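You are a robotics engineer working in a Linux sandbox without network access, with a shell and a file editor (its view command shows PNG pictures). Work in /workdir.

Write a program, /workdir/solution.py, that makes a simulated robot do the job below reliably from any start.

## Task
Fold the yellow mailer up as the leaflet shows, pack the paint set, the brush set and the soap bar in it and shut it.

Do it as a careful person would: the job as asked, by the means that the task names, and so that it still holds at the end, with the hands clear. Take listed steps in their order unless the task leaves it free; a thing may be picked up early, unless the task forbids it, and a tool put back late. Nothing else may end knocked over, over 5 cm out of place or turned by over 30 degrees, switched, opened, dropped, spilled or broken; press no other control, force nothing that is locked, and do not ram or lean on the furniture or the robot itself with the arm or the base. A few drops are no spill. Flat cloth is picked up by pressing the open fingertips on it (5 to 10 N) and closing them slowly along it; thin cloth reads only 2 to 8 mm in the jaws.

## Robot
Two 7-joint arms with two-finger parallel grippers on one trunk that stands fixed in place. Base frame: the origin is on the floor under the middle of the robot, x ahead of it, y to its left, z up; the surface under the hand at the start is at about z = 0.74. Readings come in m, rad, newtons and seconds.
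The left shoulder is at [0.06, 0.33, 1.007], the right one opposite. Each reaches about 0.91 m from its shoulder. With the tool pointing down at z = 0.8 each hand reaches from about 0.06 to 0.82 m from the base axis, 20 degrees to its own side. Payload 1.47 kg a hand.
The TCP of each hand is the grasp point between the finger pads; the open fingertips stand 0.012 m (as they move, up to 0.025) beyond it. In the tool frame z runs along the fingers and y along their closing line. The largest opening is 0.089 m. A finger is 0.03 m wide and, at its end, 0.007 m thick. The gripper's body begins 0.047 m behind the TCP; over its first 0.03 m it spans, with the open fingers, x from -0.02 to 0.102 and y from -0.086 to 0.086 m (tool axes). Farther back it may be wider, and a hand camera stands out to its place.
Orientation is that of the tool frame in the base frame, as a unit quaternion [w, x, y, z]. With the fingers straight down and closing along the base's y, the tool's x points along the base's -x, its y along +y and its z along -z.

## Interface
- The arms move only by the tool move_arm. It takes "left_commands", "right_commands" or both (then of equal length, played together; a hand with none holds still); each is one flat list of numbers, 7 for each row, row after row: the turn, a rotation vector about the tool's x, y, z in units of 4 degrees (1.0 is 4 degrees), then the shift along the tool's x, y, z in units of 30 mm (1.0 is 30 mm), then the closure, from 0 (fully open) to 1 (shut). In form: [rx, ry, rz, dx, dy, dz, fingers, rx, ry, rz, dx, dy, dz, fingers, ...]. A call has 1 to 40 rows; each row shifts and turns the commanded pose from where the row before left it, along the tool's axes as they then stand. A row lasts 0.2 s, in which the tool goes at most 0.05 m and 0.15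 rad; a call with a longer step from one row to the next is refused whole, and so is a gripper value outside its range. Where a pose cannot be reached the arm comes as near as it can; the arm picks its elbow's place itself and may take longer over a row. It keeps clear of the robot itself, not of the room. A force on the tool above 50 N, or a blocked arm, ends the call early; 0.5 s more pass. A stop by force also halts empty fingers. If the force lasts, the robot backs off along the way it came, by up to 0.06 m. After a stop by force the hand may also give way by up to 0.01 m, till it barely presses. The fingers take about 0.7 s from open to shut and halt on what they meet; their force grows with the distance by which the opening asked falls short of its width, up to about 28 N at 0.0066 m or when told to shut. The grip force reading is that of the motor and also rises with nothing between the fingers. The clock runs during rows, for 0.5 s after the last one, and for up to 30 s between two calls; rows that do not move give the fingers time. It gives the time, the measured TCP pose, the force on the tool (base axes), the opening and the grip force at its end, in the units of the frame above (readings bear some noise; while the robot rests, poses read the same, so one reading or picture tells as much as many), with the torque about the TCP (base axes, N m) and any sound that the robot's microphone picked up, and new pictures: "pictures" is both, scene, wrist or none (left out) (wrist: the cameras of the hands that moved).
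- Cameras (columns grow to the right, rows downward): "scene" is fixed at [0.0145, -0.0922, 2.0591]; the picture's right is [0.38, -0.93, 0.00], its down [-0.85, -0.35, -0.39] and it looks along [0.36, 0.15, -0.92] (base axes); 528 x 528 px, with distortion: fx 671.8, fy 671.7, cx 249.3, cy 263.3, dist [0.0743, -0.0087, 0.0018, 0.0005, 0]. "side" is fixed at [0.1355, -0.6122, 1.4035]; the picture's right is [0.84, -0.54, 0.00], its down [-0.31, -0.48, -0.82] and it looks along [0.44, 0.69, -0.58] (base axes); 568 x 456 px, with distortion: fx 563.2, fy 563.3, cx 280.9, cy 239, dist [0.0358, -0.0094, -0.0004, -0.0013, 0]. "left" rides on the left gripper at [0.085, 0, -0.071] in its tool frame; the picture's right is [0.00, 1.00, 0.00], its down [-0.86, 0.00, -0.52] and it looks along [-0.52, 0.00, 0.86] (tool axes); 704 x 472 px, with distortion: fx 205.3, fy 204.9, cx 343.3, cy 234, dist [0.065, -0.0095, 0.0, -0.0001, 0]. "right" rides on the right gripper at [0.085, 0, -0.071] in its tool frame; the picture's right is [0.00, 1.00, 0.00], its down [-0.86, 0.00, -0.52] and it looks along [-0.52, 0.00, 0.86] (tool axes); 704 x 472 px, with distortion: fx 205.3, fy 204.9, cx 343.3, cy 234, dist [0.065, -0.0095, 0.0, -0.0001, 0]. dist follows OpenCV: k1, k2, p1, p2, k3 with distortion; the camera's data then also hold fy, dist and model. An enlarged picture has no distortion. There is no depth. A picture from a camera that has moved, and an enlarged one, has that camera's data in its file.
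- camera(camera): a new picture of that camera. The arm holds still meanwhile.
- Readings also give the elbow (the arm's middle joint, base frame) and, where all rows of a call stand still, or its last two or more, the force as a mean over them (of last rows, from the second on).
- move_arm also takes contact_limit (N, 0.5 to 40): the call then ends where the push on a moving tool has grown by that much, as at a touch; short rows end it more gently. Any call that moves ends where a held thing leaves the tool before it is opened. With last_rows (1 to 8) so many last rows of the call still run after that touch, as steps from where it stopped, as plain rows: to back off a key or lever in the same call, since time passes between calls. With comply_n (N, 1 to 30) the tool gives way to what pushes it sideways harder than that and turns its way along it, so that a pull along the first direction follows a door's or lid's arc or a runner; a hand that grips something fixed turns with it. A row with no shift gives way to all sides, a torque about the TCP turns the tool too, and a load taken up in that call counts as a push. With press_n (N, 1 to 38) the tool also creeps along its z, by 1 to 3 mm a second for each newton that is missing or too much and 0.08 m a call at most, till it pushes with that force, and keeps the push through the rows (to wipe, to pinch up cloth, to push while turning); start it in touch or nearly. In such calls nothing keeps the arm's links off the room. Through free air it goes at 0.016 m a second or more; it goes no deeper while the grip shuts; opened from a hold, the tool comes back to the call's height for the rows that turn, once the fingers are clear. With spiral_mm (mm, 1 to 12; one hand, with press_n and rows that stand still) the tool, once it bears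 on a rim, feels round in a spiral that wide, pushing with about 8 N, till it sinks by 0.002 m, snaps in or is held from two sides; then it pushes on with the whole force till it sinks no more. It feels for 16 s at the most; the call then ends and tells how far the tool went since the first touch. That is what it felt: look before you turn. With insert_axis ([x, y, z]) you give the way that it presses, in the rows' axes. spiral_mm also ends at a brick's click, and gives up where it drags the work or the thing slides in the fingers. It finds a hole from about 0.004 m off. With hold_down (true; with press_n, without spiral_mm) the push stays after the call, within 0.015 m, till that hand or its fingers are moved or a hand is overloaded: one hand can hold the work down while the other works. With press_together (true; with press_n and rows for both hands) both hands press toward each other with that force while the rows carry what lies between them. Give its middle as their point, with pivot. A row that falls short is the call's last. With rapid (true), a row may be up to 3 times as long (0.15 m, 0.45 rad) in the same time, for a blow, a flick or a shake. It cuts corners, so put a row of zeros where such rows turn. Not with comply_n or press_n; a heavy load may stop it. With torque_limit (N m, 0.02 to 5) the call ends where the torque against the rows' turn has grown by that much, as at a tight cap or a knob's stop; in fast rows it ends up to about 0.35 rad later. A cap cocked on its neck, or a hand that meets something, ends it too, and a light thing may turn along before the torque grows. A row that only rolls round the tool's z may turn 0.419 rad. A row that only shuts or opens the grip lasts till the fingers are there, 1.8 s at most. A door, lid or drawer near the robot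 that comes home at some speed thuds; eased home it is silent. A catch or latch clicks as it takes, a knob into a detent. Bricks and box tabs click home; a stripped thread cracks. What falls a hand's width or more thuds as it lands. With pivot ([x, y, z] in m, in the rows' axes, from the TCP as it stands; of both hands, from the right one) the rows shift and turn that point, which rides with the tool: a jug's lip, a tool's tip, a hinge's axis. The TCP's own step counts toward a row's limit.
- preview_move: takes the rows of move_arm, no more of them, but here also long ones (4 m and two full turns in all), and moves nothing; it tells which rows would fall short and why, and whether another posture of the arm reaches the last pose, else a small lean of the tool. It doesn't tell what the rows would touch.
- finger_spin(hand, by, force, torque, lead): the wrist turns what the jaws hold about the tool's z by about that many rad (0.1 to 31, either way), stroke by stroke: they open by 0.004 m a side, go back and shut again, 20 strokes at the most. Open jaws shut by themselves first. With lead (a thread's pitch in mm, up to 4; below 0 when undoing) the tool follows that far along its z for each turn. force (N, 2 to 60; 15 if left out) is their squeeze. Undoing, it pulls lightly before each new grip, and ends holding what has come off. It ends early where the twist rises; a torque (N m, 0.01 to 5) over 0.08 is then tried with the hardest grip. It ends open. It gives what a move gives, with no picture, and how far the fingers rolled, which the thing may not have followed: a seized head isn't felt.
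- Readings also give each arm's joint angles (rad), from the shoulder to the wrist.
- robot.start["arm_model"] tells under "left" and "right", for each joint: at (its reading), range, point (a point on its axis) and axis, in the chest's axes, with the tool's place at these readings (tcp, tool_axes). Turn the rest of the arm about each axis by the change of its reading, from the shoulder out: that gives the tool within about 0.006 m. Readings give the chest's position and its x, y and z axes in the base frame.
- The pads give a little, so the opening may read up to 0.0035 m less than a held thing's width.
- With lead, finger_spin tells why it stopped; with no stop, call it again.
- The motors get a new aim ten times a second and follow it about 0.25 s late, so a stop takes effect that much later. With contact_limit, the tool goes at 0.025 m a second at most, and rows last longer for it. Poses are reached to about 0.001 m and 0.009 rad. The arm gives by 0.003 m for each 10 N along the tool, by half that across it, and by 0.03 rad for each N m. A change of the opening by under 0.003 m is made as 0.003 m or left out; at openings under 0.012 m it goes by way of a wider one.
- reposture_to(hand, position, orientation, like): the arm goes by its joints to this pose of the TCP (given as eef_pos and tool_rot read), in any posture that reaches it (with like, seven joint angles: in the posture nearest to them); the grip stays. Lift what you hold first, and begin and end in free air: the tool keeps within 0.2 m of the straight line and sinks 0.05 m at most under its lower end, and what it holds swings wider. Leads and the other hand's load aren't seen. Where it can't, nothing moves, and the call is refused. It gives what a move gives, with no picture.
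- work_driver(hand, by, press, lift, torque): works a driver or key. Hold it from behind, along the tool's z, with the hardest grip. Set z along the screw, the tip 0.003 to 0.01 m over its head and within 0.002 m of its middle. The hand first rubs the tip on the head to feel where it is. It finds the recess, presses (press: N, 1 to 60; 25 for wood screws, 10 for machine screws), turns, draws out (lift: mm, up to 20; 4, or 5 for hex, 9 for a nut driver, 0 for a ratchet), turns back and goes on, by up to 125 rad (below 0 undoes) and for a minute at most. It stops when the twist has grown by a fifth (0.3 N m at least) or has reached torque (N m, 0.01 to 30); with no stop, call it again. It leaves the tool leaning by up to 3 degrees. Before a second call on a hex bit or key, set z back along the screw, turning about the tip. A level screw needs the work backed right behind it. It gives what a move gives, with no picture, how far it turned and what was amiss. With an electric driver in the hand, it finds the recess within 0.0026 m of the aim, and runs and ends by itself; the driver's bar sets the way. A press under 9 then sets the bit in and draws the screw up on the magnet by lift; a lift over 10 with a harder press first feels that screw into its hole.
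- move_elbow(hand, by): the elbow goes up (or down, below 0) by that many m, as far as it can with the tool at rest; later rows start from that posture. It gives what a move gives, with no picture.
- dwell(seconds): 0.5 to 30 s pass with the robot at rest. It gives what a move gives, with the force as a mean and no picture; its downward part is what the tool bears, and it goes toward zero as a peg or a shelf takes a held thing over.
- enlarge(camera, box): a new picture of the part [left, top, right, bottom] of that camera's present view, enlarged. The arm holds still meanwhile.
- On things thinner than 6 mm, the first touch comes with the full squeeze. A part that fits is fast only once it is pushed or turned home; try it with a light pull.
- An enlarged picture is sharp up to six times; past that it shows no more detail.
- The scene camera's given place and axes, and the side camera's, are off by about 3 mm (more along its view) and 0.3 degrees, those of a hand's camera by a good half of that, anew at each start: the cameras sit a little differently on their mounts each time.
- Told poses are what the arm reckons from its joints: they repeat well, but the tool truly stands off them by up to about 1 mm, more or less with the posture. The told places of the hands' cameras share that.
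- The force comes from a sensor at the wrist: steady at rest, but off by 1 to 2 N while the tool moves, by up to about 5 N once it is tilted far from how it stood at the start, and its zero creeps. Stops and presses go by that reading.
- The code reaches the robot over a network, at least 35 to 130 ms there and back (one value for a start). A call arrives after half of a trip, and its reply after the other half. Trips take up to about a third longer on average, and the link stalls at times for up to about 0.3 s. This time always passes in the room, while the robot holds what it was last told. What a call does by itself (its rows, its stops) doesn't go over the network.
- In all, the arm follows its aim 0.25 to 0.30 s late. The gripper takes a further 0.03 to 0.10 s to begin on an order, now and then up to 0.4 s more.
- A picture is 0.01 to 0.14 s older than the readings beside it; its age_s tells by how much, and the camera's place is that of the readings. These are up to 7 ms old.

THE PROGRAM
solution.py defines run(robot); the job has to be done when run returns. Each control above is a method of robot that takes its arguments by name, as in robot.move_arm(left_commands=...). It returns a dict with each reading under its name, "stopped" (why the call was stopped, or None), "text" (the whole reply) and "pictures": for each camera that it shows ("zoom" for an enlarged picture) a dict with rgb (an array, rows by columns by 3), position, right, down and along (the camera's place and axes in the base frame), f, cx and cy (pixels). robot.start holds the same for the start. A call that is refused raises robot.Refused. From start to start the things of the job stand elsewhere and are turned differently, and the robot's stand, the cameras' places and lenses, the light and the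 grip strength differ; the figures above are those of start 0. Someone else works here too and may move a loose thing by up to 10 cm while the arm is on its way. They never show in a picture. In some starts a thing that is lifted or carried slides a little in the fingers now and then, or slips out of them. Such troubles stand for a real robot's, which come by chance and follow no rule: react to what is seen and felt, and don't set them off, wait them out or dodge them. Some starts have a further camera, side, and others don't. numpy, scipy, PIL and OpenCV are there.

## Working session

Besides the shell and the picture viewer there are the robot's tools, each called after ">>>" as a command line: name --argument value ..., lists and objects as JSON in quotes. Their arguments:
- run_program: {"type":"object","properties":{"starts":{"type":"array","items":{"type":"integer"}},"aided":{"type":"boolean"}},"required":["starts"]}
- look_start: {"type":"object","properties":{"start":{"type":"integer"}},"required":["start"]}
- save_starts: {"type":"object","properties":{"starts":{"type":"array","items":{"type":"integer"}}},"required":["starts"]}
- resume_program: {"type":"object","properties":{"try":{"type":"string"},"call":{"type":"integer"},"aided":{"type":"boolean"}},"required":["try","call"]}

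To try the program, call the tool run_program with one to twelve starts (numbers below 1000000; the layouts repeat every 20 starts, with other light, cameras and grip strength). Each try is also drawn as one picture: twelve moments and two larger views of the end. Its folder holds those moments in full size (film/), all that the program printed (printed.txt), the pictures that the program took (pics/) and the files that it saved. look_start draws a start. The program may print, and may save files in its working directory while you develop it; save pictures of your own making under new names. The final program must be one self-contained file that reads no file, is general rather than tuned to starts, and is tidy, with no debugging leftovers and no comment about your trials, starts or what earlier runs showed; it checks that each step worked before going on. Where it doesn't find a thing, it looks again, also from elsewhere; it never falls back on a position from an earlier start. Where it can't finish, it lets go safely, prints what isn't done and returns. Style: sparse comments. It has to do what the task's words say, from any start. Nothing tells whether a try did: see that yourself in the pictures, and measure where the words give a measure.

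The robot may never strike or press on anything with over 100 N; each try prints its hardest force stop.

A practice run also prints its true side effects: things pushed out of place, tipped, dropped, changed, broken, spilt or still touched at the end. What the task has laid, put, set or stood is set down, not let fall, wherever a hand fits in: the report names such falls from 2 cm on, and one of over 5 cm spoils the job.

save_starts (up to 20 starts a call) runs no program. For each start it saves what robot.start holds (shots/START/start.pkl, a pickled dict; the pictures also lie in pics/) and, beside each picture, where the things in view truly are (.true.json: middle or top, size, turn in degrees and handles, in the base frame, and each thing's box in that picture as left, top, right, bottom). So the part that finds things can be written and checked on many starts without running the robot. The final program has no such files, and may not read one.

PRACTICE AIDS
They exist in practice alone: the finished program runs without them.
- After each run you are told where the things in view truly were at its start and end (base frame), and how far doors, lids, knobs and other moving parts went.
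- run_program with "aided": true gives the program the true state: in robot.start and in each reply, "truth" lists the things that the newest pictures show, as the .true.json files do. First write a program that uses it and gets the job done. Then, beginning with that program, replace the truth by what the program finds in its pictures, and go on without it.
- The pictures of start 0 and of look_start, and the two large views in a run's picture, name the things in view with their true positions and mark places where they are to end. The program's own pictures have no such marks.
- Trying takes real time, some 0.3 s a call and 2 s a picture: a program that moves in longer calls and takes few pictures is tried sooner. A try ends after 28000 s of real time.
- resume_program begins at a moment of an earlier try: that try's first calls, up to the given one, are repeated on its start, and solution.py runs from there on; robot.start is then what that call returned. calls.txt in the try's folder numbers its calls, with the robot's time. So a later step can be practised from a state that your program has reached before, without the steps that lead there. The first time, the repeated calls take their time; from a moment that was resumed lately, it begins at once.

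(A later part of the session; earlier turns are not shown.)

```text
truly, parts that move: yellow mailer right back ear turns from 90 (shut) to 0 (open) degrees: 0 at the start, -1.2 to 149.7 on the way, 89.6 at the end; yellow mailer right inner wall turns from 90 (shut) to 0 (open) degrees: 0 at the start, 0 to 108.2 on the way, 86.6 at the end; yellow mailer right wall top turns from 90 (shut) to 0 (open) degrees: 0 at the start, 0 to 98 on the way, 92.8 at the end; yellow mailer right lid wing turns from 90 (shut) to 0 (open) degrees: 0 at the start, 0 to 94.2 on the way, 89 at the end; yellow mailer right outer wall turns from 90 (shut) to 0 (open) degrees: 0 at the start, 0 to 92.3 on the way, 89.6 at the end; yellow mailer left inner wall turns from 90 (shut) to 0 (open) degrees: 0 at the start, 0 to 108.5 on the way, 86.3 at the end; yellow mailer left wall top turns from 90 (shut) to 0 (open) degrees: 0 at the start, -0.1 to 99.3 on the way, 93.1 at the end; yellow mailer left outer wall turns from 90 (shut) to 0 (open) degrees: 0 at the start, 0 to 90.4 on the way, 89.6 at the end
== done 437 mishaps []

start 65: the program ran to its end; ended at 868 s after 452 calls; force stops 0; side effects: none; picture: runs/090_start65/film.png
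truly, at the start (base frame, m): yellow mailer middle [0.525, -0.076, 0.741], turned -88.0 degrees; paint set middle [0.626, 0.279, 0.749], turned -51.0 degrees; yellow mailer inside top [0.529, -0.076, 0.743], turned -88.0 degrees; brush set middle [0.714, -0.3, 0.748], turned -80.0 degrees; soap bar middle [0.684, 0.174, 0.749], turned -9.0 degrees; yellow mailer right wall top middle [0.532, -0.236, 0.741], turned to 0.0 degrees (shut 90.0, open 0.0); yellow mailer right inner wall middle [0.533, -0.27, 0.741], turned to 0.0 degrees (shut 90.0, open 0.0); yellow mailer right outer wall middle [0.53, -0.201, 0.741], turned to 0.0 degrees (shut 90.0, open 0.0); yellow mailer right front ear middle [0.438, -0.197, 0.741], turned to -0.0 degrees (shut 90.0, open 0.0); yellow mailer left inner wall middle [0.517, 0.118, 0.741], turned to 0.0 degrees (shut 90.0, open 0.0); yellow mailer right back ear middle [0.621, -0.189, 0.741], turned to 0.0 degrees (shut 90.0, open 0.0); yellow mailer left wall top middle [0.518, 0.084, 0.741], turned to 0.0 degrees (shut 90.0, open 0.0); yellow mailer front wall middle [0.432, -0.08, 0.741], turned to 0.0 degrees (shut 90.0, open 0.0); yellow mailer left outer wall middle [0.519, 0.049, 0.741], turned to 0.0 degrees (shut 90.0, open 0.0); yellow mailer left front ear middle [0.428, 0.037, 0.741], turned to -0.0 degrees (shut 90.0, open 0.0); yellow mailer back wall middle [0.618, -0.072, 0.741], turned to -0.0 degrees (shut 90.0, open 0.0)
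truly, at the end (base frame, m): yellow mailer middle [0.524, 0.0, 0.741], turned -89.0 degrees; paint set middle [0.525, 0.018, 0.752], turned -179.0 degrees; yellow mailer inside top [0.528, 0.0, 0.743], turned -89.0 degrees; soap bar middle [0.518, -0.05, 0.752], turned -180.0 degrees; yellow mailer right wall top middle [0.525, -0.091, 0.804], turned to 91.4 degrees (shut 90.0, open 0.0); yellow mailer left wall top middle [0.523, 0.09, 0.804], turned to 93.3 degrees (shut 90.0, open 0.0); yellow mailer right front ear middle [0.491, -0.091, 0.772], turned to 89.5 degrees (shut 90.0, open 0.0); yellow mailer left front ear middle [0.489, 0.089, 0.772], turned to 89.5 degrees (shut 90.0, open 0.0); yellow mailer right outer wall middle [0.525, -0.094, 0.773], turned to 89.6 degrees (shut 90.0, open 0.0); yellow mailer left outer wall middle [0.523, 0.093, 0.773], turned to 89.6 degrees (shut 90.0, open 0.0); yellow mailer right lid wing middle [0.525, -0.083, 0.779], turned to 89.0 degrees (shut 90.0, open 0.0); yellow mailer right inner wall middle [0.525, -0.087, 0.773], turned to 88.0 degrees (shut 90.0, open 0.0); yellow mailer left lid wing middle [0.523, 0.082, 0.779], turned to 89.0 degrees (shut 90.0, open 0.0); yellow mailer left inner wall middle [0.523, 0.086, 0.773], turned to 86.1 degrees (shut 90.0, open 0.0); yellow mailer left back ear middle [0.557, 0.09, 0.771], turned to 89.6 degrees (shut 90.0, open 0.0); yellow mailer lid middle [0.525, 0.0, 0.802], turned to 90.9 degrees (shut 90.0, open 0.0)
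truly, parts that move: yellow mailer right wall top turns from 90 (shut) to 0 (open) degrees: 0 at the start, 0 to 99 on the way, 91.4 at the end; yellow mailer right inner wall turns from 90 (shut) to 0 (open) degrees: 0 at the start, 0 to 110.3 on the way, 88 at the end; yellow mailer right outer wall turns from 90 (shut) to 0 (open) degrees: 0 at the start, 0 to 91.7 on the way, 89.6 at the end; yellow mailer right front ear turns from 90 (shut) to 0 (open) degrees: -0 at the start, -0.6 to 149.1 on the way, 89.5 at the end; yellow mailer left inner wall turns from 90 (shut) to 0 (open) degrees: 0 at the start, 0 to 108.6 on the way, 86.1 at the end; yellow mailer right back ear turns from 90 (shut) to 0 (open) degrees: 0 at the start, -1.2 to 151 on the way, 89.6 at the end; yellow mailer left wall top turns from 90 (shut) to 0 (open) degrees: 0 at the start, -0.1 to 98.3 on the way, 93.3 at the end; yellow mailer front wall turns from 90 (shut) to 0 (open) degrees: 0 at the start, 0 to 134.7 on the way, 89.2 at the end
== done 452 mishaps ['#348 stopped in row 7 (right hand): the held thing left']

start 67: the program ran to its end; ended at 833 s after 449 calls; force stops 0; side effects: none; picture: runs/090_start67/film.png
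truly, at the start (base frame, m): yellow mailer middle [0.434, 0.061, 0.741], turned -92.0 degrees; paint set middle [0.402, 0.424, 0.749], turned -21.0 degrees; yellow mailer inside top [0.438, 0.061, 0.743], turned -92.0 degrees; brush set middle [0.354, -0.272, 0.748], turned -60.0 degrees; soap bar middle [0.509, 0.372, 0.749], turned -100.0 degrees; yellow mailer right outer wall middle [0.428, -0.064, 0.741], turned to 0.0 degrees (shut 90.0, open 0.0); yellow mailer right front ear middle [0.337, -0.052, 0.741], turned to -0.0 degrees (shut 90.0, open 0.0); yellow mailer right wall top middle [0.427, -0.098, 0.741], turned to 0.0 degrees (shut 90.0, open 0.0); yellow mailer right inner wall middle [0.426, -0.133, 0.741], turned to 0.0 degrees (shut 90.0, open 0.0); yellow mailer left inner wall middle [0.442, 0.255, 0.741], turned to 0.0 degrees (shut 90.0, open 0.0); yellow mailer left wall top middle [0.44, 0.221, 0.741], turned to 0.0 degrees (shut 90.0, open 0.0); yellow mailer front wall middle [0.341, 0.065, 0.741], turned to 0.0 degrees (shut 90.0, open 0.0); yellow mailer right back ear middle [0.52, -0.06, 0.741], turned to 0.0 degrees (shut 90.0, open 0.0); yellow mailer left outer wall middle [0.439, 0.186, 0.741], turned to 0.0 degrees (shut 90.0, open 0.0); yellow mailer left front ear middle [0.347, 0.182, 0.741], turned to -0.0 degrees (shut 90.0, open 0.0); yellow mailer back wall middle [0.527, 0.057, 0.741], turned to -0.0 degrees (shut 90.0, open 0.0)
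truly, at the end (base frame, m): yellow mailer middle [0.525, -0.002, 0.741], turned -90.0 degrees; paint set middle [0.523, 0.016, 0.752], turned -180.0 degrees; brush set middle [0.512, 0.0, 0.769], turned -90.0 degrees; soap bar middle [0.518, -0.052, 0.752], turned 0.0 degrees; yellow mailer right wall top middle [0.525, -0.092, 0.804], turned to 92.8 degrees (shut 90.0, open 0.0); yellow mailer left wall top middle [0.525, 0.089, 0.804], turned to 92.8 degrees (shut 90.0, open 0.0); yellow mailer right front ear middle [0.49, -0.092, 0.772], turned to 89.5 degrees (shut 90.0, open 0.0); yellow mailer left front ear middle [0.49, 0.089, 0.772], turned to 89.5 degrees (shut 90.0, open 0.0); yellow mailer right outer wall middle [0.525, -0.095, 0.773], turned to 89.6 degrees (shut 90.0, open 0.0); yellow mailer left outer wall middle [0.525, 0.092, 0.773], turned to 89.6 degrees (shut 90.0, open 0.0); yellow mailer right lid wing middle [0.525, -0.084, 0.779], turned to 89.0 degrees (shut 90.0, open 0.0); yellow mailer right inner wall middle [0.525, -0.088, 0.773], turned to 86.6 degrees (shut 90.0, open 0.0); yellow mailer left lid wing middle [0.525, 0.081, 0.779], turned to 89.0 degrees (shut 90.0, open 0.0); yellow mailer left inner wall middle [0.525, 0.085, 0.773], turned to 86.6 degrees (shut 90.0, open 0.0); yellow mailer right back ear middle [0.558, -0.092, 0.771], turned to 89.6 degrees (shut 90.0, open 0.0); yellow mailer left back ear middle [0.558, 0.089, 0.771], turned to 89.6 degrees (shut 90.0, open 0.0)
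truly, parts that move: yellow mailer right outer wall turns from 90 (shut) to 0 (open) degrees: 0 at the start, 0 to 93.2 on the way, 89.6 at the end; yellow mailer right front ear turns from 90 (shut) to 0 (open) degrees: -0 at the start, -0.3 to 148.7 on the way, 89.5 at the end; yellow mailer right wall top turns from 90 (shut) to 0 (open) degrees: 0 at the start, 0 to 99 on the way, 92.8 at the end; yellow mailer right inner wall turns from 90 (shut) to 0 (open) degrees: 0 at the start, 0 to 110.5 on the way, 86.6 at the end; yellow mailer left inner wall turns from 90 (shut) to 0 (open) degrees: 0 at the start, 0 to 109.9 on the way, 86.6 at the end; yellow mailer left wall top turns from 90 (shut) to 0 (open) degrees: 0 at the start, -0.1 to 98.4 on the way, 92.8 at the end; yellow mailer front wall turns from 90 (shut) to 0 (open) degrees: 0 at the start, 0 to 134.3 on the way, 89.2 at the end; yellow mailer right back ear turns from 90 (shut) to 0 (open) degrees: 0 at the start, -1.3 to 152.4 on the way, 89.6 at the end
== done 449 mishaps []

start 86: the program ran to its end; ended at 929 s after 507 calls; force stops 0; side effects: none; picture: runs/090_start86/film.png
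truly, at the start (base frame, m): yellow mailer middle [0.494, -0.164, 0.741], turned 3.0 degrees; paint set middle [0.519, 0.212, 0.749], turned 34.0 degrees; yellow mailer inside top [0.494, -0.16, 0.743], turned 3.0 degrees; brush set middle [0.481, -0.538, 0.748], turned -144.0 degrees; soap bar middle [0.384, 0.183, 0.749], turned -144.0 degrees; yellow mailer tuck flap middle [0.48, 0.108, 0.741], turned to -0.0 degrees (shut 90.0, open 0.0); yellow mailer lid middle [0.484, 0.02, 0.741], turned to -0.0 degrees (shut 90.0, open 0.0); yellow mailer left lid wing middle [0.379, 0.016, 0.741], turned to 0.0 degrees (shut 90.0, open 0.0); yellow mailer right lid wing middle [0.59, 0.027, 0.741], turned to 0.0 degrees (shut 90.0, open 0.0); yellow mailer front wall middle [0.499, -0.256, 0.741], turned to 0.0 degrees (shut 90.0, open 0.0); yellow mailer left front ear middle [0.382, -0.262, 0.741], turned to -0.0 degrees (shut 90.0, open 0.0); yellow mailer back wall middle [0.489, -0.071, 0.741], turned to -0.0 degrees (shut 90.0, open 0.0); yellow mailer left back ear middle [0.372, -0.078, 0.741], turned to 0.0 degrees (shut 90.0, open 0.0); yellow mailer right front ear middle [0.616, -0.249, 0.741], turned to -0.0 degrees (shut 90.0, open 0.0); yellow mailer right back ear middle [0.606, -0.066, 0.741], turned to 0.0 degrees (shut 90.0, open 0.0); yellow mailer left outer wall middle [0.369, -0.17, 0.741], turned to -0.0 degrees (shut 90.0, open 0.0)
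truly, at the end (base frame, m): yellow mailer middle [0.526, 0.0, 0.741], turned -90.0 degrees; paint set middle [0.529, 0.018, 0.752], turned -180.0 degrees; yellow mailer inside top [0.53, 0.0, 0.743], turned -90.0 degrees; brush set middle [0.514, 0.0, 0.769], turned 90.0 degrees; soap bar middle [0.519, -0.051, 0.752], turned 0.0 degrees; yellow mailer left wall top middle [0.526, 0.09, 0.804], turned to 93.0 degrees (shut 90.0, open 0.0); yellow mailer right wall top middle [0.527, -0.09, 0.804], turned to 92.0 degrees (shut 90.0, open 0.0); yellow mailer left front ear middle [0.491, 0.09, 0.772], turned to 89.5 degrees (shut 90.0, open 0.0); yellow mailer right front ear middle [0.492, -0.091, 0.772], turned to 89.5 degrees (shut 90.0, open 0.0); yellow mailer left outer wall middle [0.525, 0.093, 0.773], turned to 89.6 degrees (shut 90.0, open 0.0); yellow mailer right outer wall middle [0.527, -0.094, 0.773], turned to 89.6 degrees (shut 90.0, open 0.0); yellow mailer left lid wing middle [0.526, 0.082, 0.779], turned to 89.0 degrees (shut 90.0, open 0.0); yellow mailer left inner wall middle [0.526, 0.086, 0.773], turned to 86.4 degrees (shut 90.0, open 0.0); yellow mailer right lid wing middle [0.527, -0.083, 0.779], turned to 89.0 degrees (shut 90.0, open 0.0); yellow mailer right inner wall middle [0.527, -0.087, 0.773], turned to 87.3 degrees (shut 90.0, open 0.0); yellow mailer left back ear middle [0.559, 0.09, 0.771], turned to 89.6 degrees (shut 90.0, open 0.0)
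truly, parts that move: yellow mailer tuck flap turns from 90 (shut) to 0 (open) degrees: -0 at the start, -0.5 to 118.1 on the way, 88.6 at the end; yellow mailer lid turns from 90 (shut) to 0 (open) degrees: -0 at the start, -1.5 to 91 on the way, 91 at the end; yellow mailer left lid wing turns from 90 (shut) to 0 (open) degrees: 0 at the start, -1.4 to 94.1 on the way, 89 at the end; yellow mailer right lid wing turns from 90 (shut) to 0 (open) degrees: 0 at the start, 0 to 93.6 on the way, 89 at the end; yellow mailer front wall turns from 90 (shut) to 0 (open) degrees: 0 at the start, 0 to 134.2 on the way, 89.2 at the end; yellow mailer left front ear turns from 90 (shut) to 0 (open) degrees: -0 at the start, -0.1 to 149.4 on the way, 89.5 at the end; yellow mailer back wall turns from 90 (shut) to 0 (open) degrees: -0 at the start, -0 to 136.4 on the way, 91.1 at the end; yellow mailer left back ear turns from 90 (shut) to 0 (open) degrees: 0 at the start, -1.5 to 152.4 on the way, 89.6 at the end
== done 507 mishaps []

start 60: the program ran to its end; ended at 869 s after 434 calls; force stops 0; side effects: none; picture: runs/090_start60/film.png
truly, at the start (base frame, m): yellow mailer middle [0.45, 0.025, 0.741], turned -92.0 degrees; paint set middle [0.398, 0.343, 0.749], turned -175.0 degrees; yellow mailer inside top [0.454, 0.025, 0.743], turned -92.0 degrees; brush set middle [0.649, -0.24, 0.748], turned -14.0 degrees; soap bar middle [0.6, 0.2, 0.749], turned 167.0 degrees; yellow mailer right wall top middle [0.445, -0.135, 0.741], turned to 0.0 degrees (shut 90.0, open 0.0); yellow mailer right outer wall middle [0.446, -0.1, 0.741], turned to 0.0 degrees (shut 90.0, open 0.0); yellow mailer right inner wall middle [0.444, -0.169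, 0.741], turned to 0.0 degrees (shut 90.0, open 0.0); yellow mailer right front ear middle [0.354, -0.089, 0.741], turned to -0.0 degrees (shut 90.0, open 0.0); yellow mailer right back ear middle [0.538, -0.095, 0.741], turned to 0.0 degrees (shut 90.0, open 0.0); yellow mailer left inner wall middle [0.455, 0.219, 0.741], turned to 0.0 degrees (shut 90.0, open 0.0); yellow mailer left wall top middle [0.454, 0.185, 0.741], turned to 0.0 degrees (shut 90.0, open 0.0); yellow mailer left front ear middle [0.361, 0.145, 0.741], turned to -0.0 degrees (shut 90.0, open 0.0); yellow mailer left outer wall middle [0.453, 0.15, 0.741], turned to 0.0 degrees (shut 90.0, open 0.0); yellow mailer front wall middle [0.357, 0.028, 0.741], turned to 0.0 degrees (shut 90.0, open 0.0); yellow mailer back wall middle [0.543, 0.022, 0.741], turned to -0.0 degrees (shut 90.0, open 0.0)
truly, at the end (base frame, m): yellow mailer middle [0.523, -0.001, 0.741], turned -89.0 degrees; paint set middle [0.524, 0.018, 0.752], turned 1.0 degrees; yellow mailer inside top [0.527, -0.001, 0.743], turned -89.0 degrees; brush set middle [0.51, -0.005, 0.769], turned 90.0 degrees; soap bar middle [0.514, -0.052, 0.752], turned 0.0 degrees; yellow mailer right wall top middle [0.524, -0.091, 0.804], turned to 92.9 degrees (shut 90.0, open 0.0); yellow mailer left wall top middle [0.521, 0.089, 0.804], turned to 93.0 degrees (shut 90.0, open 0.0); yellow mailer right front ear middle [0.49, -0.091, 0.772], turned to 89.5 degrees (shut 90.0, open 0.0); yellow mailer left front ear middle [0.487, 0.089, 0.772], turned to 89.5 degrees (shut 90.0, open 0.0); yellow mailer right outer wall middle [0.524, -0.094, 0.773], turned to 89.6 degrees (shut 90.0, open 0.0); yellow mailer left outer wall middle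 [0.521, 0.093, 0.773], turned to 89.6 degrees (shut 90.0, open 0.0); yellow mailer right lid wing middle [0.524, -0.083, 0.779], turned to 89.0 degrees (shut 90.0, open 0.0); yellow mailer left lid wing middle [0.522, 0.082, 0.779], turned to 89.0 degrees (shut 90.0, open 0.0); yellow mailer right inner wall middle [0.524, -0.087, 0.773], turned to 86.5 degrees (shut 90.0, open 0.0); yellow mailer left inner wall middle [0.521, 0.086, 0.773], turned to 86.4 degrees (shut 90.0, open 0.0); yellow mailer left back ear middle [0.555, 0.09, 0.771], turned to 89.6 degrees (shut 90.0, open 0.0)
truly, parts that move: yellow mailer right wall top turns from 90 (shut) to 0 (open) degrees: 0 at the start, -0.1 to 98.8 on the way, 92.9 at the end; yellow mailer right outer wall turns from 90 (shut) to 0 (open) degrees: 0 at the start, 0 to 92.5 on the way, 89.6 at the end; yellow mailer right inner wall turns from 90 (shut) to 0 (open) degrees: 0 at the start, 0 to 109.4 on the way, 86.5 at the end; yellow mailer right front ear turns from 90 (shut) to 0 (open) degrees: -0 at the start, -0.4 to 149.5 on the way, 89.5 at the end; yellow mailer right back ear turns from 90 (shut) to 0 (open) degrees: 0 at the start, -1.3 to 151.3 on the way, 89.6 at the end; yellow mailer left inner wall turns from 90 (shut) to 0 (open) degrees: 0 at the start, 0 to 108.8 on the way, 86.4 at the end; yellow mailer left wall top turns from 90 (shut) to 0 (open) degrees: 0 at the start, 0 to 99.5 on the way, 93 at the end; yellow mailer left front ear turns from 90 (shut) to 0 (open) degrees: -0 at the start, -0.4 to 150.5 on the way, 89.5 at the end
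== done 434 mishaps []

start 61: the program ran to its end; ended at 984 s after 529 calls; force stops 0; side effects: none; picture: runs/090_start61/film.png
truly, at the start (base frame, m): yellow mailer middle [0.512, -0.016, 0.741], turned -117.0 degrees; paint set middle [0.595, 0.305, 0.749], turned 62.0 degrees; yellow mailer inside top [0.515, -0.018, 0.743], turned -117.0 degrees; brush set middle [0.532, -0.291, 0.748], turned -118.0 degrees; soap bar middle [0.406, 0.406, 0.749], turned 18.0 degrees; yellow mailer right wall top middle [0.44, -0.159, 0.741], turned to 0.0 degrees (shut 90.0, open 0.0); yellow mailer right inner wall middle [0.424, -0.189, 0.741], turned to 0.0 degrees (shut 90.0, open 0.0); yellow mailer right outer wall middle [0.455, -0.128, 0.741], turned to 0.0 degrees (shut 90.0, open 0.0); yellow mailer right front ear middle [0.377, -0.08, 0.741], turned to -0.0 degrees (shut 90.0, open 0.0); yellow mailer right back ear middle [0.541, -0.162, 0.741], turned to 0.0 degrees (shut 90.0, open 0.0); yellow mailer left front ear middle [0.482, 0.13, 0.741], turned to -0.0 degrees (shut 90.0, open 0.0); yellow mailer left inner wall middle [0.599, 0.158, 0.741], turned to 0.0 degrees (shut 90.0, open 0.0); yellow mailer left wall top middle [0.583, 0.127, 0.741], turned to 0.0 degrees (shut 90.0, open 0.0); yellow mailer front wall middle [0.429, 0.026, 0.741], turned to 0.0 degrees (shut 90.0, open 0.0); yellow mailer back wall middle [0.595, -0.058, 0.741], turned to -0.0 degrees (shut 90.0, open 0.0); yellow mailer right lid wing middle [0.63, -0.193, 0.741], turned to 0.0 degrees (shut 90.0, open 0.0)
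truly, at the end (base frame, m): yellow mailer middle [0.525, -0.004, 0.741], turned -89.0 degrees; paint set middle [0.52, 0.014, 0.752], turned -179.0 degrees; yellow mailer inside top [0.529, -0.003, 0.743], turned -89.0 degrees; brush set middle [0.512, -0.009, 0.769], turned 91.0 degrees; soap bar middle [0.516, -0.055, 0.752], turned -180.0 degrees; yellow mailer right wall top middle [0.527, -0.094, 0.804], turned to 92.9 degrees (shut 90.0, open 0.0); yellow mailer left wall top middle [0.523, 0.087, 0.804], turned to 92.9 degrees (shut 90.0, open 0.0); yellow mailer right front ear middle [0.492, -0.094, 0.772], turned to 89.5 degrees (shut 90.0, open 0.0); yellow mailer left front ear middle [0.488, 0.086, 0.772], turned to 89.5 degrees (shut 90.0, open 0.0); yellow mailer right outer wall middle [0.527, -0.097, 0.773], turned to 89.6 degrees (shut 90.0, open 0.0); yellow mailer left outer wall middle [0.523, 0.09, 0.773], turned to 89.6 degrees (shut 90.0, open 0.0); yellow mailer right lid wing middle [0.527, -0.086, 0.779], turned to 89.0 degrees (shut 90.0, open 0.0); yellow mailer right inner wall middle [0.527, -0.09, 0.773], turned to 86.5 degrees (shut 90.0, open 0.0); yellow mailer left lid wing middle [0.523, 0.079, 0.779], turned to 89.0 degrees (shut 90.0, open 0.0); yellow mailer left inner wall middle [0.523, 0.083, 0.773], turned to 86.5 degrees (shut 90.0, open 0.0); yellow mailer right back ear middle [0.56, -0.093, 0.771], turned to 89.6 degrees (shut 90.0, open 0.0)
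truly, parts that move: yellow mailer right wall top turns from 90 (shut) to 0 (open) degrees: 0 at the start, -0.1 to 98 on the way, 92.9 at the end; yellow mailer right inner wall turns from 90 (shut) to 0 (open) degrees: 0 at the start, 0 to 110.2 on the way, 86.5 at the end; yellow mailer right outer wall turns from 90 (shut) to 0 (open) degrees: 0 at the start, 0 to 93 on the way, 89.6 at the end; yellow mailer right front ear turns from 90 (shut) to 0 (open) degrees: -0 at the start, -0.3 to 148.2 on the way, 89.5 at the end; yellow mailer right back ear turns from 90 (shut) to 0 (open) degrees: 0 at the start, -1.3 to 152.2 on the way, 89.6 at the end; yellow mailer left front ear turns from 90 (shut) to 0 (open) degrees: -0 at the start, -0.1 to 151.2 on the way, 89.5 at the end; yellow mailer left inner wall turns from 90 (shut) to 0 (open) degrees: 0 at the start, 0 to 108.9 on the way, 86.5 at the end; yellow mailer left wall top turns from 90 (shut) to 0 (open) degrees: 0 at the start, -0.1 to 99 on the way, 92.9 at the end
== done 529 mishaps []

start 64: the program ran to its end; ended at 850 s after 471 calls; force stops 0; side effects: none; picture: runs/090_start64/film.png
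truly, at the start (base frame, m): yellow mailer middle [0.56, 0.035, 0.741], turned -83.0 degrees; paint set middle [0.449, 0.276, 0.749], turned -112.0 degrees; yellow mailer inside top [0.564, 0.036, 0.743], turned -83.0 degrees; brush set middle [0.511, -0.328, 0.748], turned 131.0 degrees; soap bar middle [0.559, 0.423, 0.749], turned 40.0 degrees; yellow mailer left front ear middle [0.455, 0.141, 0.741], turned to -0.0 degrees (shut 90.0, open 0.0); yellow mailer left inner wall middle [0.537, 0.228, 0.741], turned to 0.0 degrees (shut 90.0, open 0.0); yellow mailer left wall top middle [0.541, 0.194, 0.741], turned to 0.0 degrees (shut 90.0, open 0.0); yellow mailer left outer wall middle [0.545, 0.159, 0.741], turned to 0.0 degrees (shut 90.0, open 0.0); yellow mailer right front ear middle [0.482, -0.092, 0.741], turned to -0.0 degrees (shut 90.0, open 0.0); yellow mailer front wall middle [0.467, 0.024, 0.741], turned to 0.0 degrees (shut 90.0, open 0.0); yellow mailer right outer wall middle [0.574, -0.089, 0.741], turned to 0.0 degrees (shut 90.0, open 0.0); yellow mailer right wall top middle [0.578, -0.124, 0.741], turned to 0.0 degrees (shut 90.0, open 0.0); yellow mailer right inner wall middle [0.582, -0.158, 0.741], turned to 0.0 degrees (shut 90.0, open 0.0); yellow mailer left back ear middle [0.637, 0.162, 0.741], turned to 0.0 degrees (shut 90.0, open 0.0); yellow mailer right back ear middle [0.664, -0.071, 0.741], turned to 0.0 degrees (shut 90.0, open 0.0)
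truly, at the end (base frame, m): yellow mailer middle [0.525, -0.001, 0.741], turned -90.0 degrees; paint set middle [0.527, 0.015, 0.752], turned 0.0 degrees; yellow mailer inside top [0.529, -0.001, 0.743], turned -90.0 degrees; brush set middle [0.511, -0.007, 0.769], turned 90.0 degrees; soap bar middle [0.514, -0.052, 0.752], turned 180.0 degrees; yellow mailer right wall top middle [0.526, -0.092, 0.804], turned to 92.3 degrees (shut 90.0, open 0.0); yellow mailer left wall top middle [0.524, 0.089, 0.804], turned to 93.0 degrees (shut 90.0, open 0.0); yellow mailer right front ear middle [0.491, -0.092, 0.772], turned to 89.5 degrees (shut 90.0, open 0.0); yellow mailer left front ear middle [0.49, 0.088, 0.772], turned to 89.5 degrees (shut 90.0, open 0.0); yellow mailer right outer wall middle [0.526, -0.095, 0.773], turned to 89.6 degrees (shut 90.0, open 0.0); yellow mailer left outer wall middle [0.524, 0.092, 0.773], turned to 89.6 degrees (shut 90.0, open 0.0); yellow mailer right lid wing middle [0.526, -0.084, 0.779], turned to 89.0 degrees (shut 90.0, open 0.0); yellow mailer right inner wall middle [0.526, -0.088, 0.773], turned to 87.1 degrees (shut 90.0, open 0.0); yellow mailer left lid wing middle [0.525, 0.081, 0.779], turned to 89.0 degrees (shut 90.0, open 0.0); yellow mailer left inner wall middle [0.524, 0.085, 0.773], turned to 86.4 degrees (shut 90.0, open 0.0); yellow mailer right back ear middle [0.559, -0.091, 0.771], turned to 89.6 degrees (shut 90.0, open 0.0)
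truly, parts that move: yellow mailer left front ear turns from 90 (shut) to 0 (open) degrees: -0 at the start, -0.5 to 149.1 on the way, 89.5 at the end; yellow mailer left inner wall turns from 90 (shut) to 0 (open) degrees: 0 at the start, 0 to 109.5 on the way, 86.4 at the end; yellow mailer left wall top turns from 90 (shut) to 0 (open) degrees: 0 at the start, -0.1 to 98.6 on the way, 93 at the end; yellow mailer left outer wall turns from 90 (shut) to 0 (open) degrees: 0 at the start, 0 to 90.4 on the way, 89.6 at the end; yellow mailer right front ear turns from 90 (shut) to 0 (open) degrees: -0 at the start, -0.5 to 148.9 on the way, 89.5 at the end; yellow mailer front wall turns from 90 (shut) to 0 (open) degrees: 0 at the start, 0 to 134.5 on the way, 89.2 at the end; yellow mailer right outer wall turns from 90 (shut) to 0 (open) degrees: 0 at the start, 0 to 92.4 on the way, 89.6 at the end; yellow mailer right wall top turns from 90 (shut) to 0 (open) degrees: 0 at the start, 0 to 98.2 on the way, 92.3 at the end
== done 471 mishaps ['#24 stopped in row 6 (right hand): the held thing left', '#109 stopped in row 6 (right hand): the held thing left']

start 41: the program ran to its end; ended at 944 s after 492 calls; force stops 0; side effects: none; picture: runs/090_start41/film.png
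truly, at the start (base frame, m): yellow mailer middle [0.512, -0.016, 0.741], turned -117.0 degrees; paint set middle [0.595, 0.306, 0.749], turned 62.0 degrees; yellow mailer inside top [0.515, -0.018, 0.743], turned -117.0 degrees; brush set middle [0.532, -0.291, 0.748], turned -118.0 degrees; soap bar middle [0.406, 0.406, 0.749], turned 18.0 degrees; yellow mailer right outer wall middle [0.455, -0.127, 0.741], turned to 0.0 degrees (shut 90.0, open 0.0); yellow mailer right wall top middle [0.44, -0.159, 0.741], turned to 0.0 degrees (shut 90.0, open 0.0); yellow mailer right inner wall middle [0.424, -0.189, 0.741], turned to 0.0 degrees (shut 90.0, open 0.0); yellow mailer right front ear middle [0.377, -0.08, 0.741], turned to -0.0 degrees (shut 90.0, open 0.0); yellow mailer right back ear middle [0.541, -0.162, 0.741], turned to 0.0 degrees (shut 90.0, open 0.0); yellow mailer front wall middle [0.429, 0.026, 0.741], turned to 0.0 degrees (shut 90.0, open 0.0); yellow mailer back wall middle [0.595, -0.058, 0.741], turned to -0.0 degrees (shut 90.0, open 0.0); yellow mailer left front ear middle [0.482, 0.13, 0.741], turned to -0.0 degrees (shut 90.0, open 0.0); yellow mailer left inner wall middle [0.599, 0.158, 0.741], turned to 0.0 degrees (shut 90.0, open 0.0); yellow mailer right lid wing middle [0.63, -0.193, 0.741], turned to 0.0 degrees (shut 90.0, open 0.0); yellow mailer left wall top middle [0.583, 0.127, 0.741], turned to 0.0 degrees (shut 90.0, open 0.0)
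truly, at the end (base frame, m): yellow mailer middle [0.526, 0.001, 0.741], turned -89.0 degrees; paint set middle [0.527, 0.018, 0.752], turned -179.0 degrees; yellow mailer inside top [0.53, 0.001, 0.743], turned -89.0 degrees; brush set middle [0.515, -0.003, 0.769], turned 91.0 degrees; soap bar middle [0.519, -0.051, 0.752], turned -180.0 degrees; yellow mailer left wall top middle [0.525, 0.091, 0.804], turned to 92.8 degrees (shut 90.0, open 0.0); yellow mailer right wall top middle [0.528, -0.089, 0.804], turned to 92.8 degrees (shut 90.0, open 0.0); yellow mailer left front ear middle [0.49, 0.091, 0.772], turned to 89.5 degrees (shut 90.0, open 0.0); yellow mailer right front ear middle [0.493, -0.09, 0.772], turned to 89.5 degrees (shut 90.0, open 0.0); yellow mailer left outer wall middle [0.525, 0.095, 0.773], turned to 89.6 degrees (shut 90.0, open 0.0); yellow mailer right outer wall middle [0.528, -0.092, 0.773], turned to 89.6 degrees (shut 90.0, open 0.0); yellow mailer left lid wing middle [0.525, 0.084, 0.779], turned to 89.0 degrees (shut 90.0, open 0.0); yellow mailer left inner wall middle [0.525, 0.088, 0.773], turned to 86.5 degrees (shut 90.0, open 0.0); yellow mailer right lid wing middle [0.528, -0.081, 0.779], turned to 89.0 degrees (shut 90.0, open 0.0); yellow mailer right inner wall middle [0.528, -0.085, 0.773], turned to 86.6 degrees (shut 90.0, open 0.0); yellow mailer left back ear middle [0.558, 0.092, 0.771], turned to 89.6 degrees (shut 90.0, open 0.0)
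truly, parts that move: yellow mailer right outer wall turns from 90 (shut) to 0 (open) degrees: 0 at the start, 0 to 92.8 on the way, 89.6 at the end; yellow mailer right wall top turns from 90 (shut) to 0 (open) degrees: 0 at the start, -0.1 to 98 on the way, 92.8 at the end; yellow mailer right inner wall turns from 90 (shut) to 0 (open) degrees: 0 at the start, 0 to 110.5 on the way, 86.6 at the end; yellow mailer right front ear turns from 90 (shut) to 0 (open) degrees: -0 at the start, -0.2 to 148.2 on the way, 89.5 at the end; yellow mailer right back ear turns from 90 (shut) to 0 (open) degrees: 0 at the start, -1.3 to 151.6 on the way, 89.6 at the end; yellow mailer front wall turns from 90 (shut) to 0 (open) degrees: 0 at the start, 0 to 134.3 on the way, 89.3 at the end; yellow mailer back wall turns from 90 (shut) to 0 (open) degrees: -0 at the start, -0.9 to 136 on the way, 91.1 at the end; yellow mailer left front ear turns from 90 (shut) to 0 (open) degrees: -0 at the start, -0.2 to 149.8 on the way, 89.5 at the end
== done 492 mishaps []

start 63: the program ran to its end; ended at 839 s after 435 calls; force stops 0; side effects: none; picture: runs/090_start63/film.png
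truly, at the start (base frame, m): yellow mailer middle [0.495, 0.018, 0.741], turned -100.0 degrees; paint set middle [0.428, 0.251, 0.749], turned 168.0 degrees; yellow mailer inside top [0.499, 0.018, 0.743], turned -100.0 degrees; brush set middle [0.632, -0.39, 0.748], turned 110.0 degrees; soap bar middle [0.57, 0.439, 0.749], turned -48.0 degrees; yellow mailer right inner wall middle [0.46, -0.173, 0.741], turned to 0.0 degrees (shut 90.0, open 0.0); yellow mailer right wall top middle [0.466, -0.139, 0.741], turned to 0.0 degrees (shut 90.0, open 0.0); yellow mailer right outer wall middle [0.472, -0.105, 0.741], turned to 0.0 degrees (shut 90.0, open 0.0); yellow mailer right front ear middle [0.384, -0.081, 0.741], turned to -0.0 degrees (shut 90.0, open 0.0); yellow mailer left front ear middle [0.426, 0.15, 0.741], turned to -0.0 degrees (shut 90.0, open 0.0); yellow mailer left inner wall middle [0.53, 0.209, 0.741], turned to 0.0 degrees (shut 90.0, open 0.0); yellow mailer left wall top middle [0.524, 0.176, 0.741], turned to 0.0 degrees (shut 90.0, open 0.0); yellow mailer right back ear middle [0.564, -0.114, 0.741], turned to 0.0 degrees (shut 90.0, open 0.0); yellow mailer left outer wall middle [0.517, 0.141, 0.741], turned to 0.0 degrees (shut 90.0, open 0.0); yellow mailer front wall middle [0.404, 0.035, 0.741], turned to 0.0 degrees (shut 90.0, open 0.0); yellow mailer left back ear middle [0.606, 0.117, 0.741], turned to 0.0 degrees (shut 90.0, open 0.0)
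truly, at the end (base frame, m): yellow mailer middle [0.526, -0.003, 0.741], turned -90.0 degrees; paint set middle [0.53, 0.015, 0.752], turned 0.0 degrees; yellow mailer inside top [0.53, -0.003, 0.743], turned -90.0 degrees; soap bar middle [0.517, -0.053, 0.752], turned 179.0 degrees; yellow mailer right wall top middle [0.525, -0.094, 0.805], turned to 90.0 degrees (shut 90.0, open 0.0); yellow mailer left wall top middle [0.526, 0.087, 0.804], turned to 92.7 degrees (shut 90.0, open 0.0); yellow mailer right front ear middle [0.491, -0.093, 0.772], turned to 89.5 degrees (shut 90.0, open 0.0); yellow mailer left front ear middle [0.491, 0.087, 0.772], turned to 89.5 degrees (shut 90.0, open 0.0); yellow mailer right outer wall middle [0.525, -0.097, 0.773], turned to 89.6 degrees (shut 90.0, open 0.0); yellow mailer left outer wall middle [0.526, 0.09, 0.773], turned to 89.6 degrees (shut 90.0, open 0.0); yellow mailer right lid wing middle [0.526, -0.086, 0.779], turned to 89.0 degrees (shut 90.0, open 0.0); yellow mailer right inner wall middle [0.525, -0.09, 0.773], turned to 89.4 degrees (shut 90.0, open 0.0); yellow mailer left lid wing middle [0.526, 0.079, 0.779], turned to 89.0 degrees (shut 90.0, open 0.0); yellow mailer left inner wall middle [0.526, 0.083, 0.773], turned to 86.6 degrees (shut 90.0, open 0.0); yellow mailer right back ear middle [0.559, -0.093, 0.771], turned to 89.6 degrees (shut 90.0, open 0.0); yellow mailer left back ear middle [0.559, 0.087, 0.771], turned to 89.6 degrees (shut 90.0, open 0.0)
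truly, parts that move: yellow mailer right inner wall turns from 90 (shut) to 0 (open) degrees: 0 at the start, 0 to 110 on the way, 89.4 at the end; yellow mailer right wall top turns from 90 (shut) to 0 (open) degrees: 0 at the start, -0.1 to 98 on the way, 90 at the end; yellow mailer right outer wall turns from 90 (shut) to 0 (open) degrees: 0 at the start, 0 to 92.2 on the way, 89.6 at the end; yellow mailer right front ear turns from 90 (shut) to 0 (open) degrees: -0 at the start, -0.2 to 150.2 on the way, 89.5 at the end; yellow mailer left front ear turns from 90 (shut) to 0 (open) degrees: -0 at the start, -0.1 to 149.4 on the way, 89.5 at the end; yellow mailer left inner wall turns from 90 (shut) to 0 (open) degrees: 0 at the start, 0 to 109.3 on the way, 86.6 at the end; yellow mailer left wall top turns from 90 (shut) to 0 (open) degrees: 0 at the start, 0 to 98.4 on the way, 92.7 at the end; yellow mailer right back ear turns from 90 (shut) to 0 (open) degrees: 0 at the start, -1.2 to 151.2 on the way, 89.6 at the end
== done 435 mishaps []

start 25: the program ran to its end; ended at 857 s after 435 calls; force stops 0; side effects: none; picture: runs/090_start25/film.png
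truly, at the start (base frame, m): yellow mailer middle [0.525, -0.076, 0.741], turned -88.0 degrees; paint set middle [0.626, 0.279, 0.749], turned -51.0 degrees; yellow mailer inside top [0.529, -0.076, 0.743], turned -88.0 degrees; brush set middle [0.714, -0.3, 0.748], turned -80.0 degrees; soap bar middle [0.684, 0.174, 0.749], turned -9.0 degrees; yellow mailer right front ear middle [0.438, -0.197, 0.741], turned to -0.0 degrees (shut 90.0, open 0.0); yellow mailer right wall top middle [0.532, -0.236, 0.741], turned to 0.0 degrees (shut 90.0, open 0.0); yellow mailer right outer wall middle [0.53, -0.201, 0.741], turned to 0.0 degrees (shut 90.0, open 0.0); yellow mailer right inner wall middle [0.533, -0.27, 0.741], turned to 0.0 degrees (shut 90.0, open 0.0); yellow mailer front wall middle [0.432, -0.08, 0.741], turned to 0.0 degrees (shut 90.0, open 0.0); yellow mailer right back ear middle [0.621, -0.189, 0.741], turned to 0.0 degrees (shut 90.0, open 0.0); yellow mailer left inner wall middle [0.517, 0.118, 0.741], turned to 0.0 degrees (shut 90.0, open 0.0); yellow mailer left wall top middle [0.518, 0.084, 0.741], turned to 0.0 degrees (shut 90.0, open 0.0); yellow mailer left front ear middle [0.428, 0.037, 0.741], turned to -0.0 degrees (shut 90.0, open 0.0); yellow mailer back wall middle [0.618, -0.072, 0.741], turned to -0.0 degrees (shut 90.0, open 0.0); yellow mailer left outer wall middle [0.519, 0.049, 0.741], turned to 0.0 degrees (shut 90.0, open 0.0)
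truly, at the end (base frame, m): yellow mailer middle [0.524, -0.002, 0.741], turned -89.0 degrees; paint set middle [0.521, 0.016, 0.752], turned -179.0 degrees; yellow mailer inside top [0.528, -0.002, 0.743], turned -89.0 degrees; brush set middle [0.512, -0.005, 0.769], turned -89.0 degrees; soap bar middle [0.518, -0.053, 0.752], turned -179.0 degrees; yellow mailer right wall top middle [0.525, -0.092, 0.804], turned to 92.3 degrees (shut 90.0, open 0.0); yellow mailer left wall top middle [0.522, 0.088, 0.804], turned to 92.9 degrees (shut 90.0, open 0.0); yellow mailer right front ear middle [0.49, -0.092, 0.772], turned to 89.5 degrees (shut 90.0, open 0.0); yellow mailer left front ear middle [0.488, 0.088, 0.772], turned to 89.5 degrees (shut 90.0, open 0.0); yellow mailer right outer wall middle [0.525, -0.095, 0.773], turned to 89.6 degrees (shut 90.0, open 0.0); yellow mailer left outer wall middle [0.522, 0.092, 0.773], turned to 89.6 degrees (shut 90.0, open 0.0); yellow mailer right lid wing middle [0.525, -0.084, 0.779], turned to 89.0 degrees (shut 90.0, open 0.0); yellow mailer right inner wall middle [0.525, -0.088, 0.773], turned to 87.1 degrees (shut 90.0, open 0.0); yellow mailer left lid wing middle [0.523, 0.081, 0.779], turned to 89.0 degrees (shut 90.0, open 0.0); yellow mailer left inner wall middle [0.522, 0.084, 0.773], turned to 86.5 degrees (shut 90.0, open 0.0); yellow mailer right back ear middle [0.558, -0.092, 0.771], turned to 89.6 degrees (shut 90.0, open 0.0)
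truly, parts that move: yellow mailer right front ear turns from 90 (shut) to 0 (open) degrees: -0 at the start, -0.2 to 149.2 on the way, 89.5 at the end; yellow mailer right wall top turns from 90 (shut) to 0 (open) degrees: 0 at the start, 0 to 98.6 on the way, 92.3 at the end; yellow mailer right outer wall turns from 90 (shut) to 0 (open) degrees: 0 at the start, 0 to 92.2 on the way, 89.6 at the end; yellow mailer right inner wall turns from 90 (shut) to 0 (open) degrees: 0 at the start, 0 to 110.2 on the way, 87.1 at the end; yellow mailer front wall turns from 90 (shut) to 0 (open) degrees: 0 at the start, 0 to 134 on the way, 89.2 at the end; yellow mailer right back ear turns from 90 (shut) to 0 (open) degrees: 0 at the start, -1.2 to 150.9 on the way, 89.6 at the end; yellow mailer left inner wall turns from 90 (shut) to 0 (open) degrees: 0 at the start, 0 to 109.1 on the way, 86.5 at the end; yellow mailer left wall top turns from 90 (shut) to 0 (open) degrees: 0 at the start, 0 to 98.5 on the way, 92.9 at the end
== done 435 mishaps []
```

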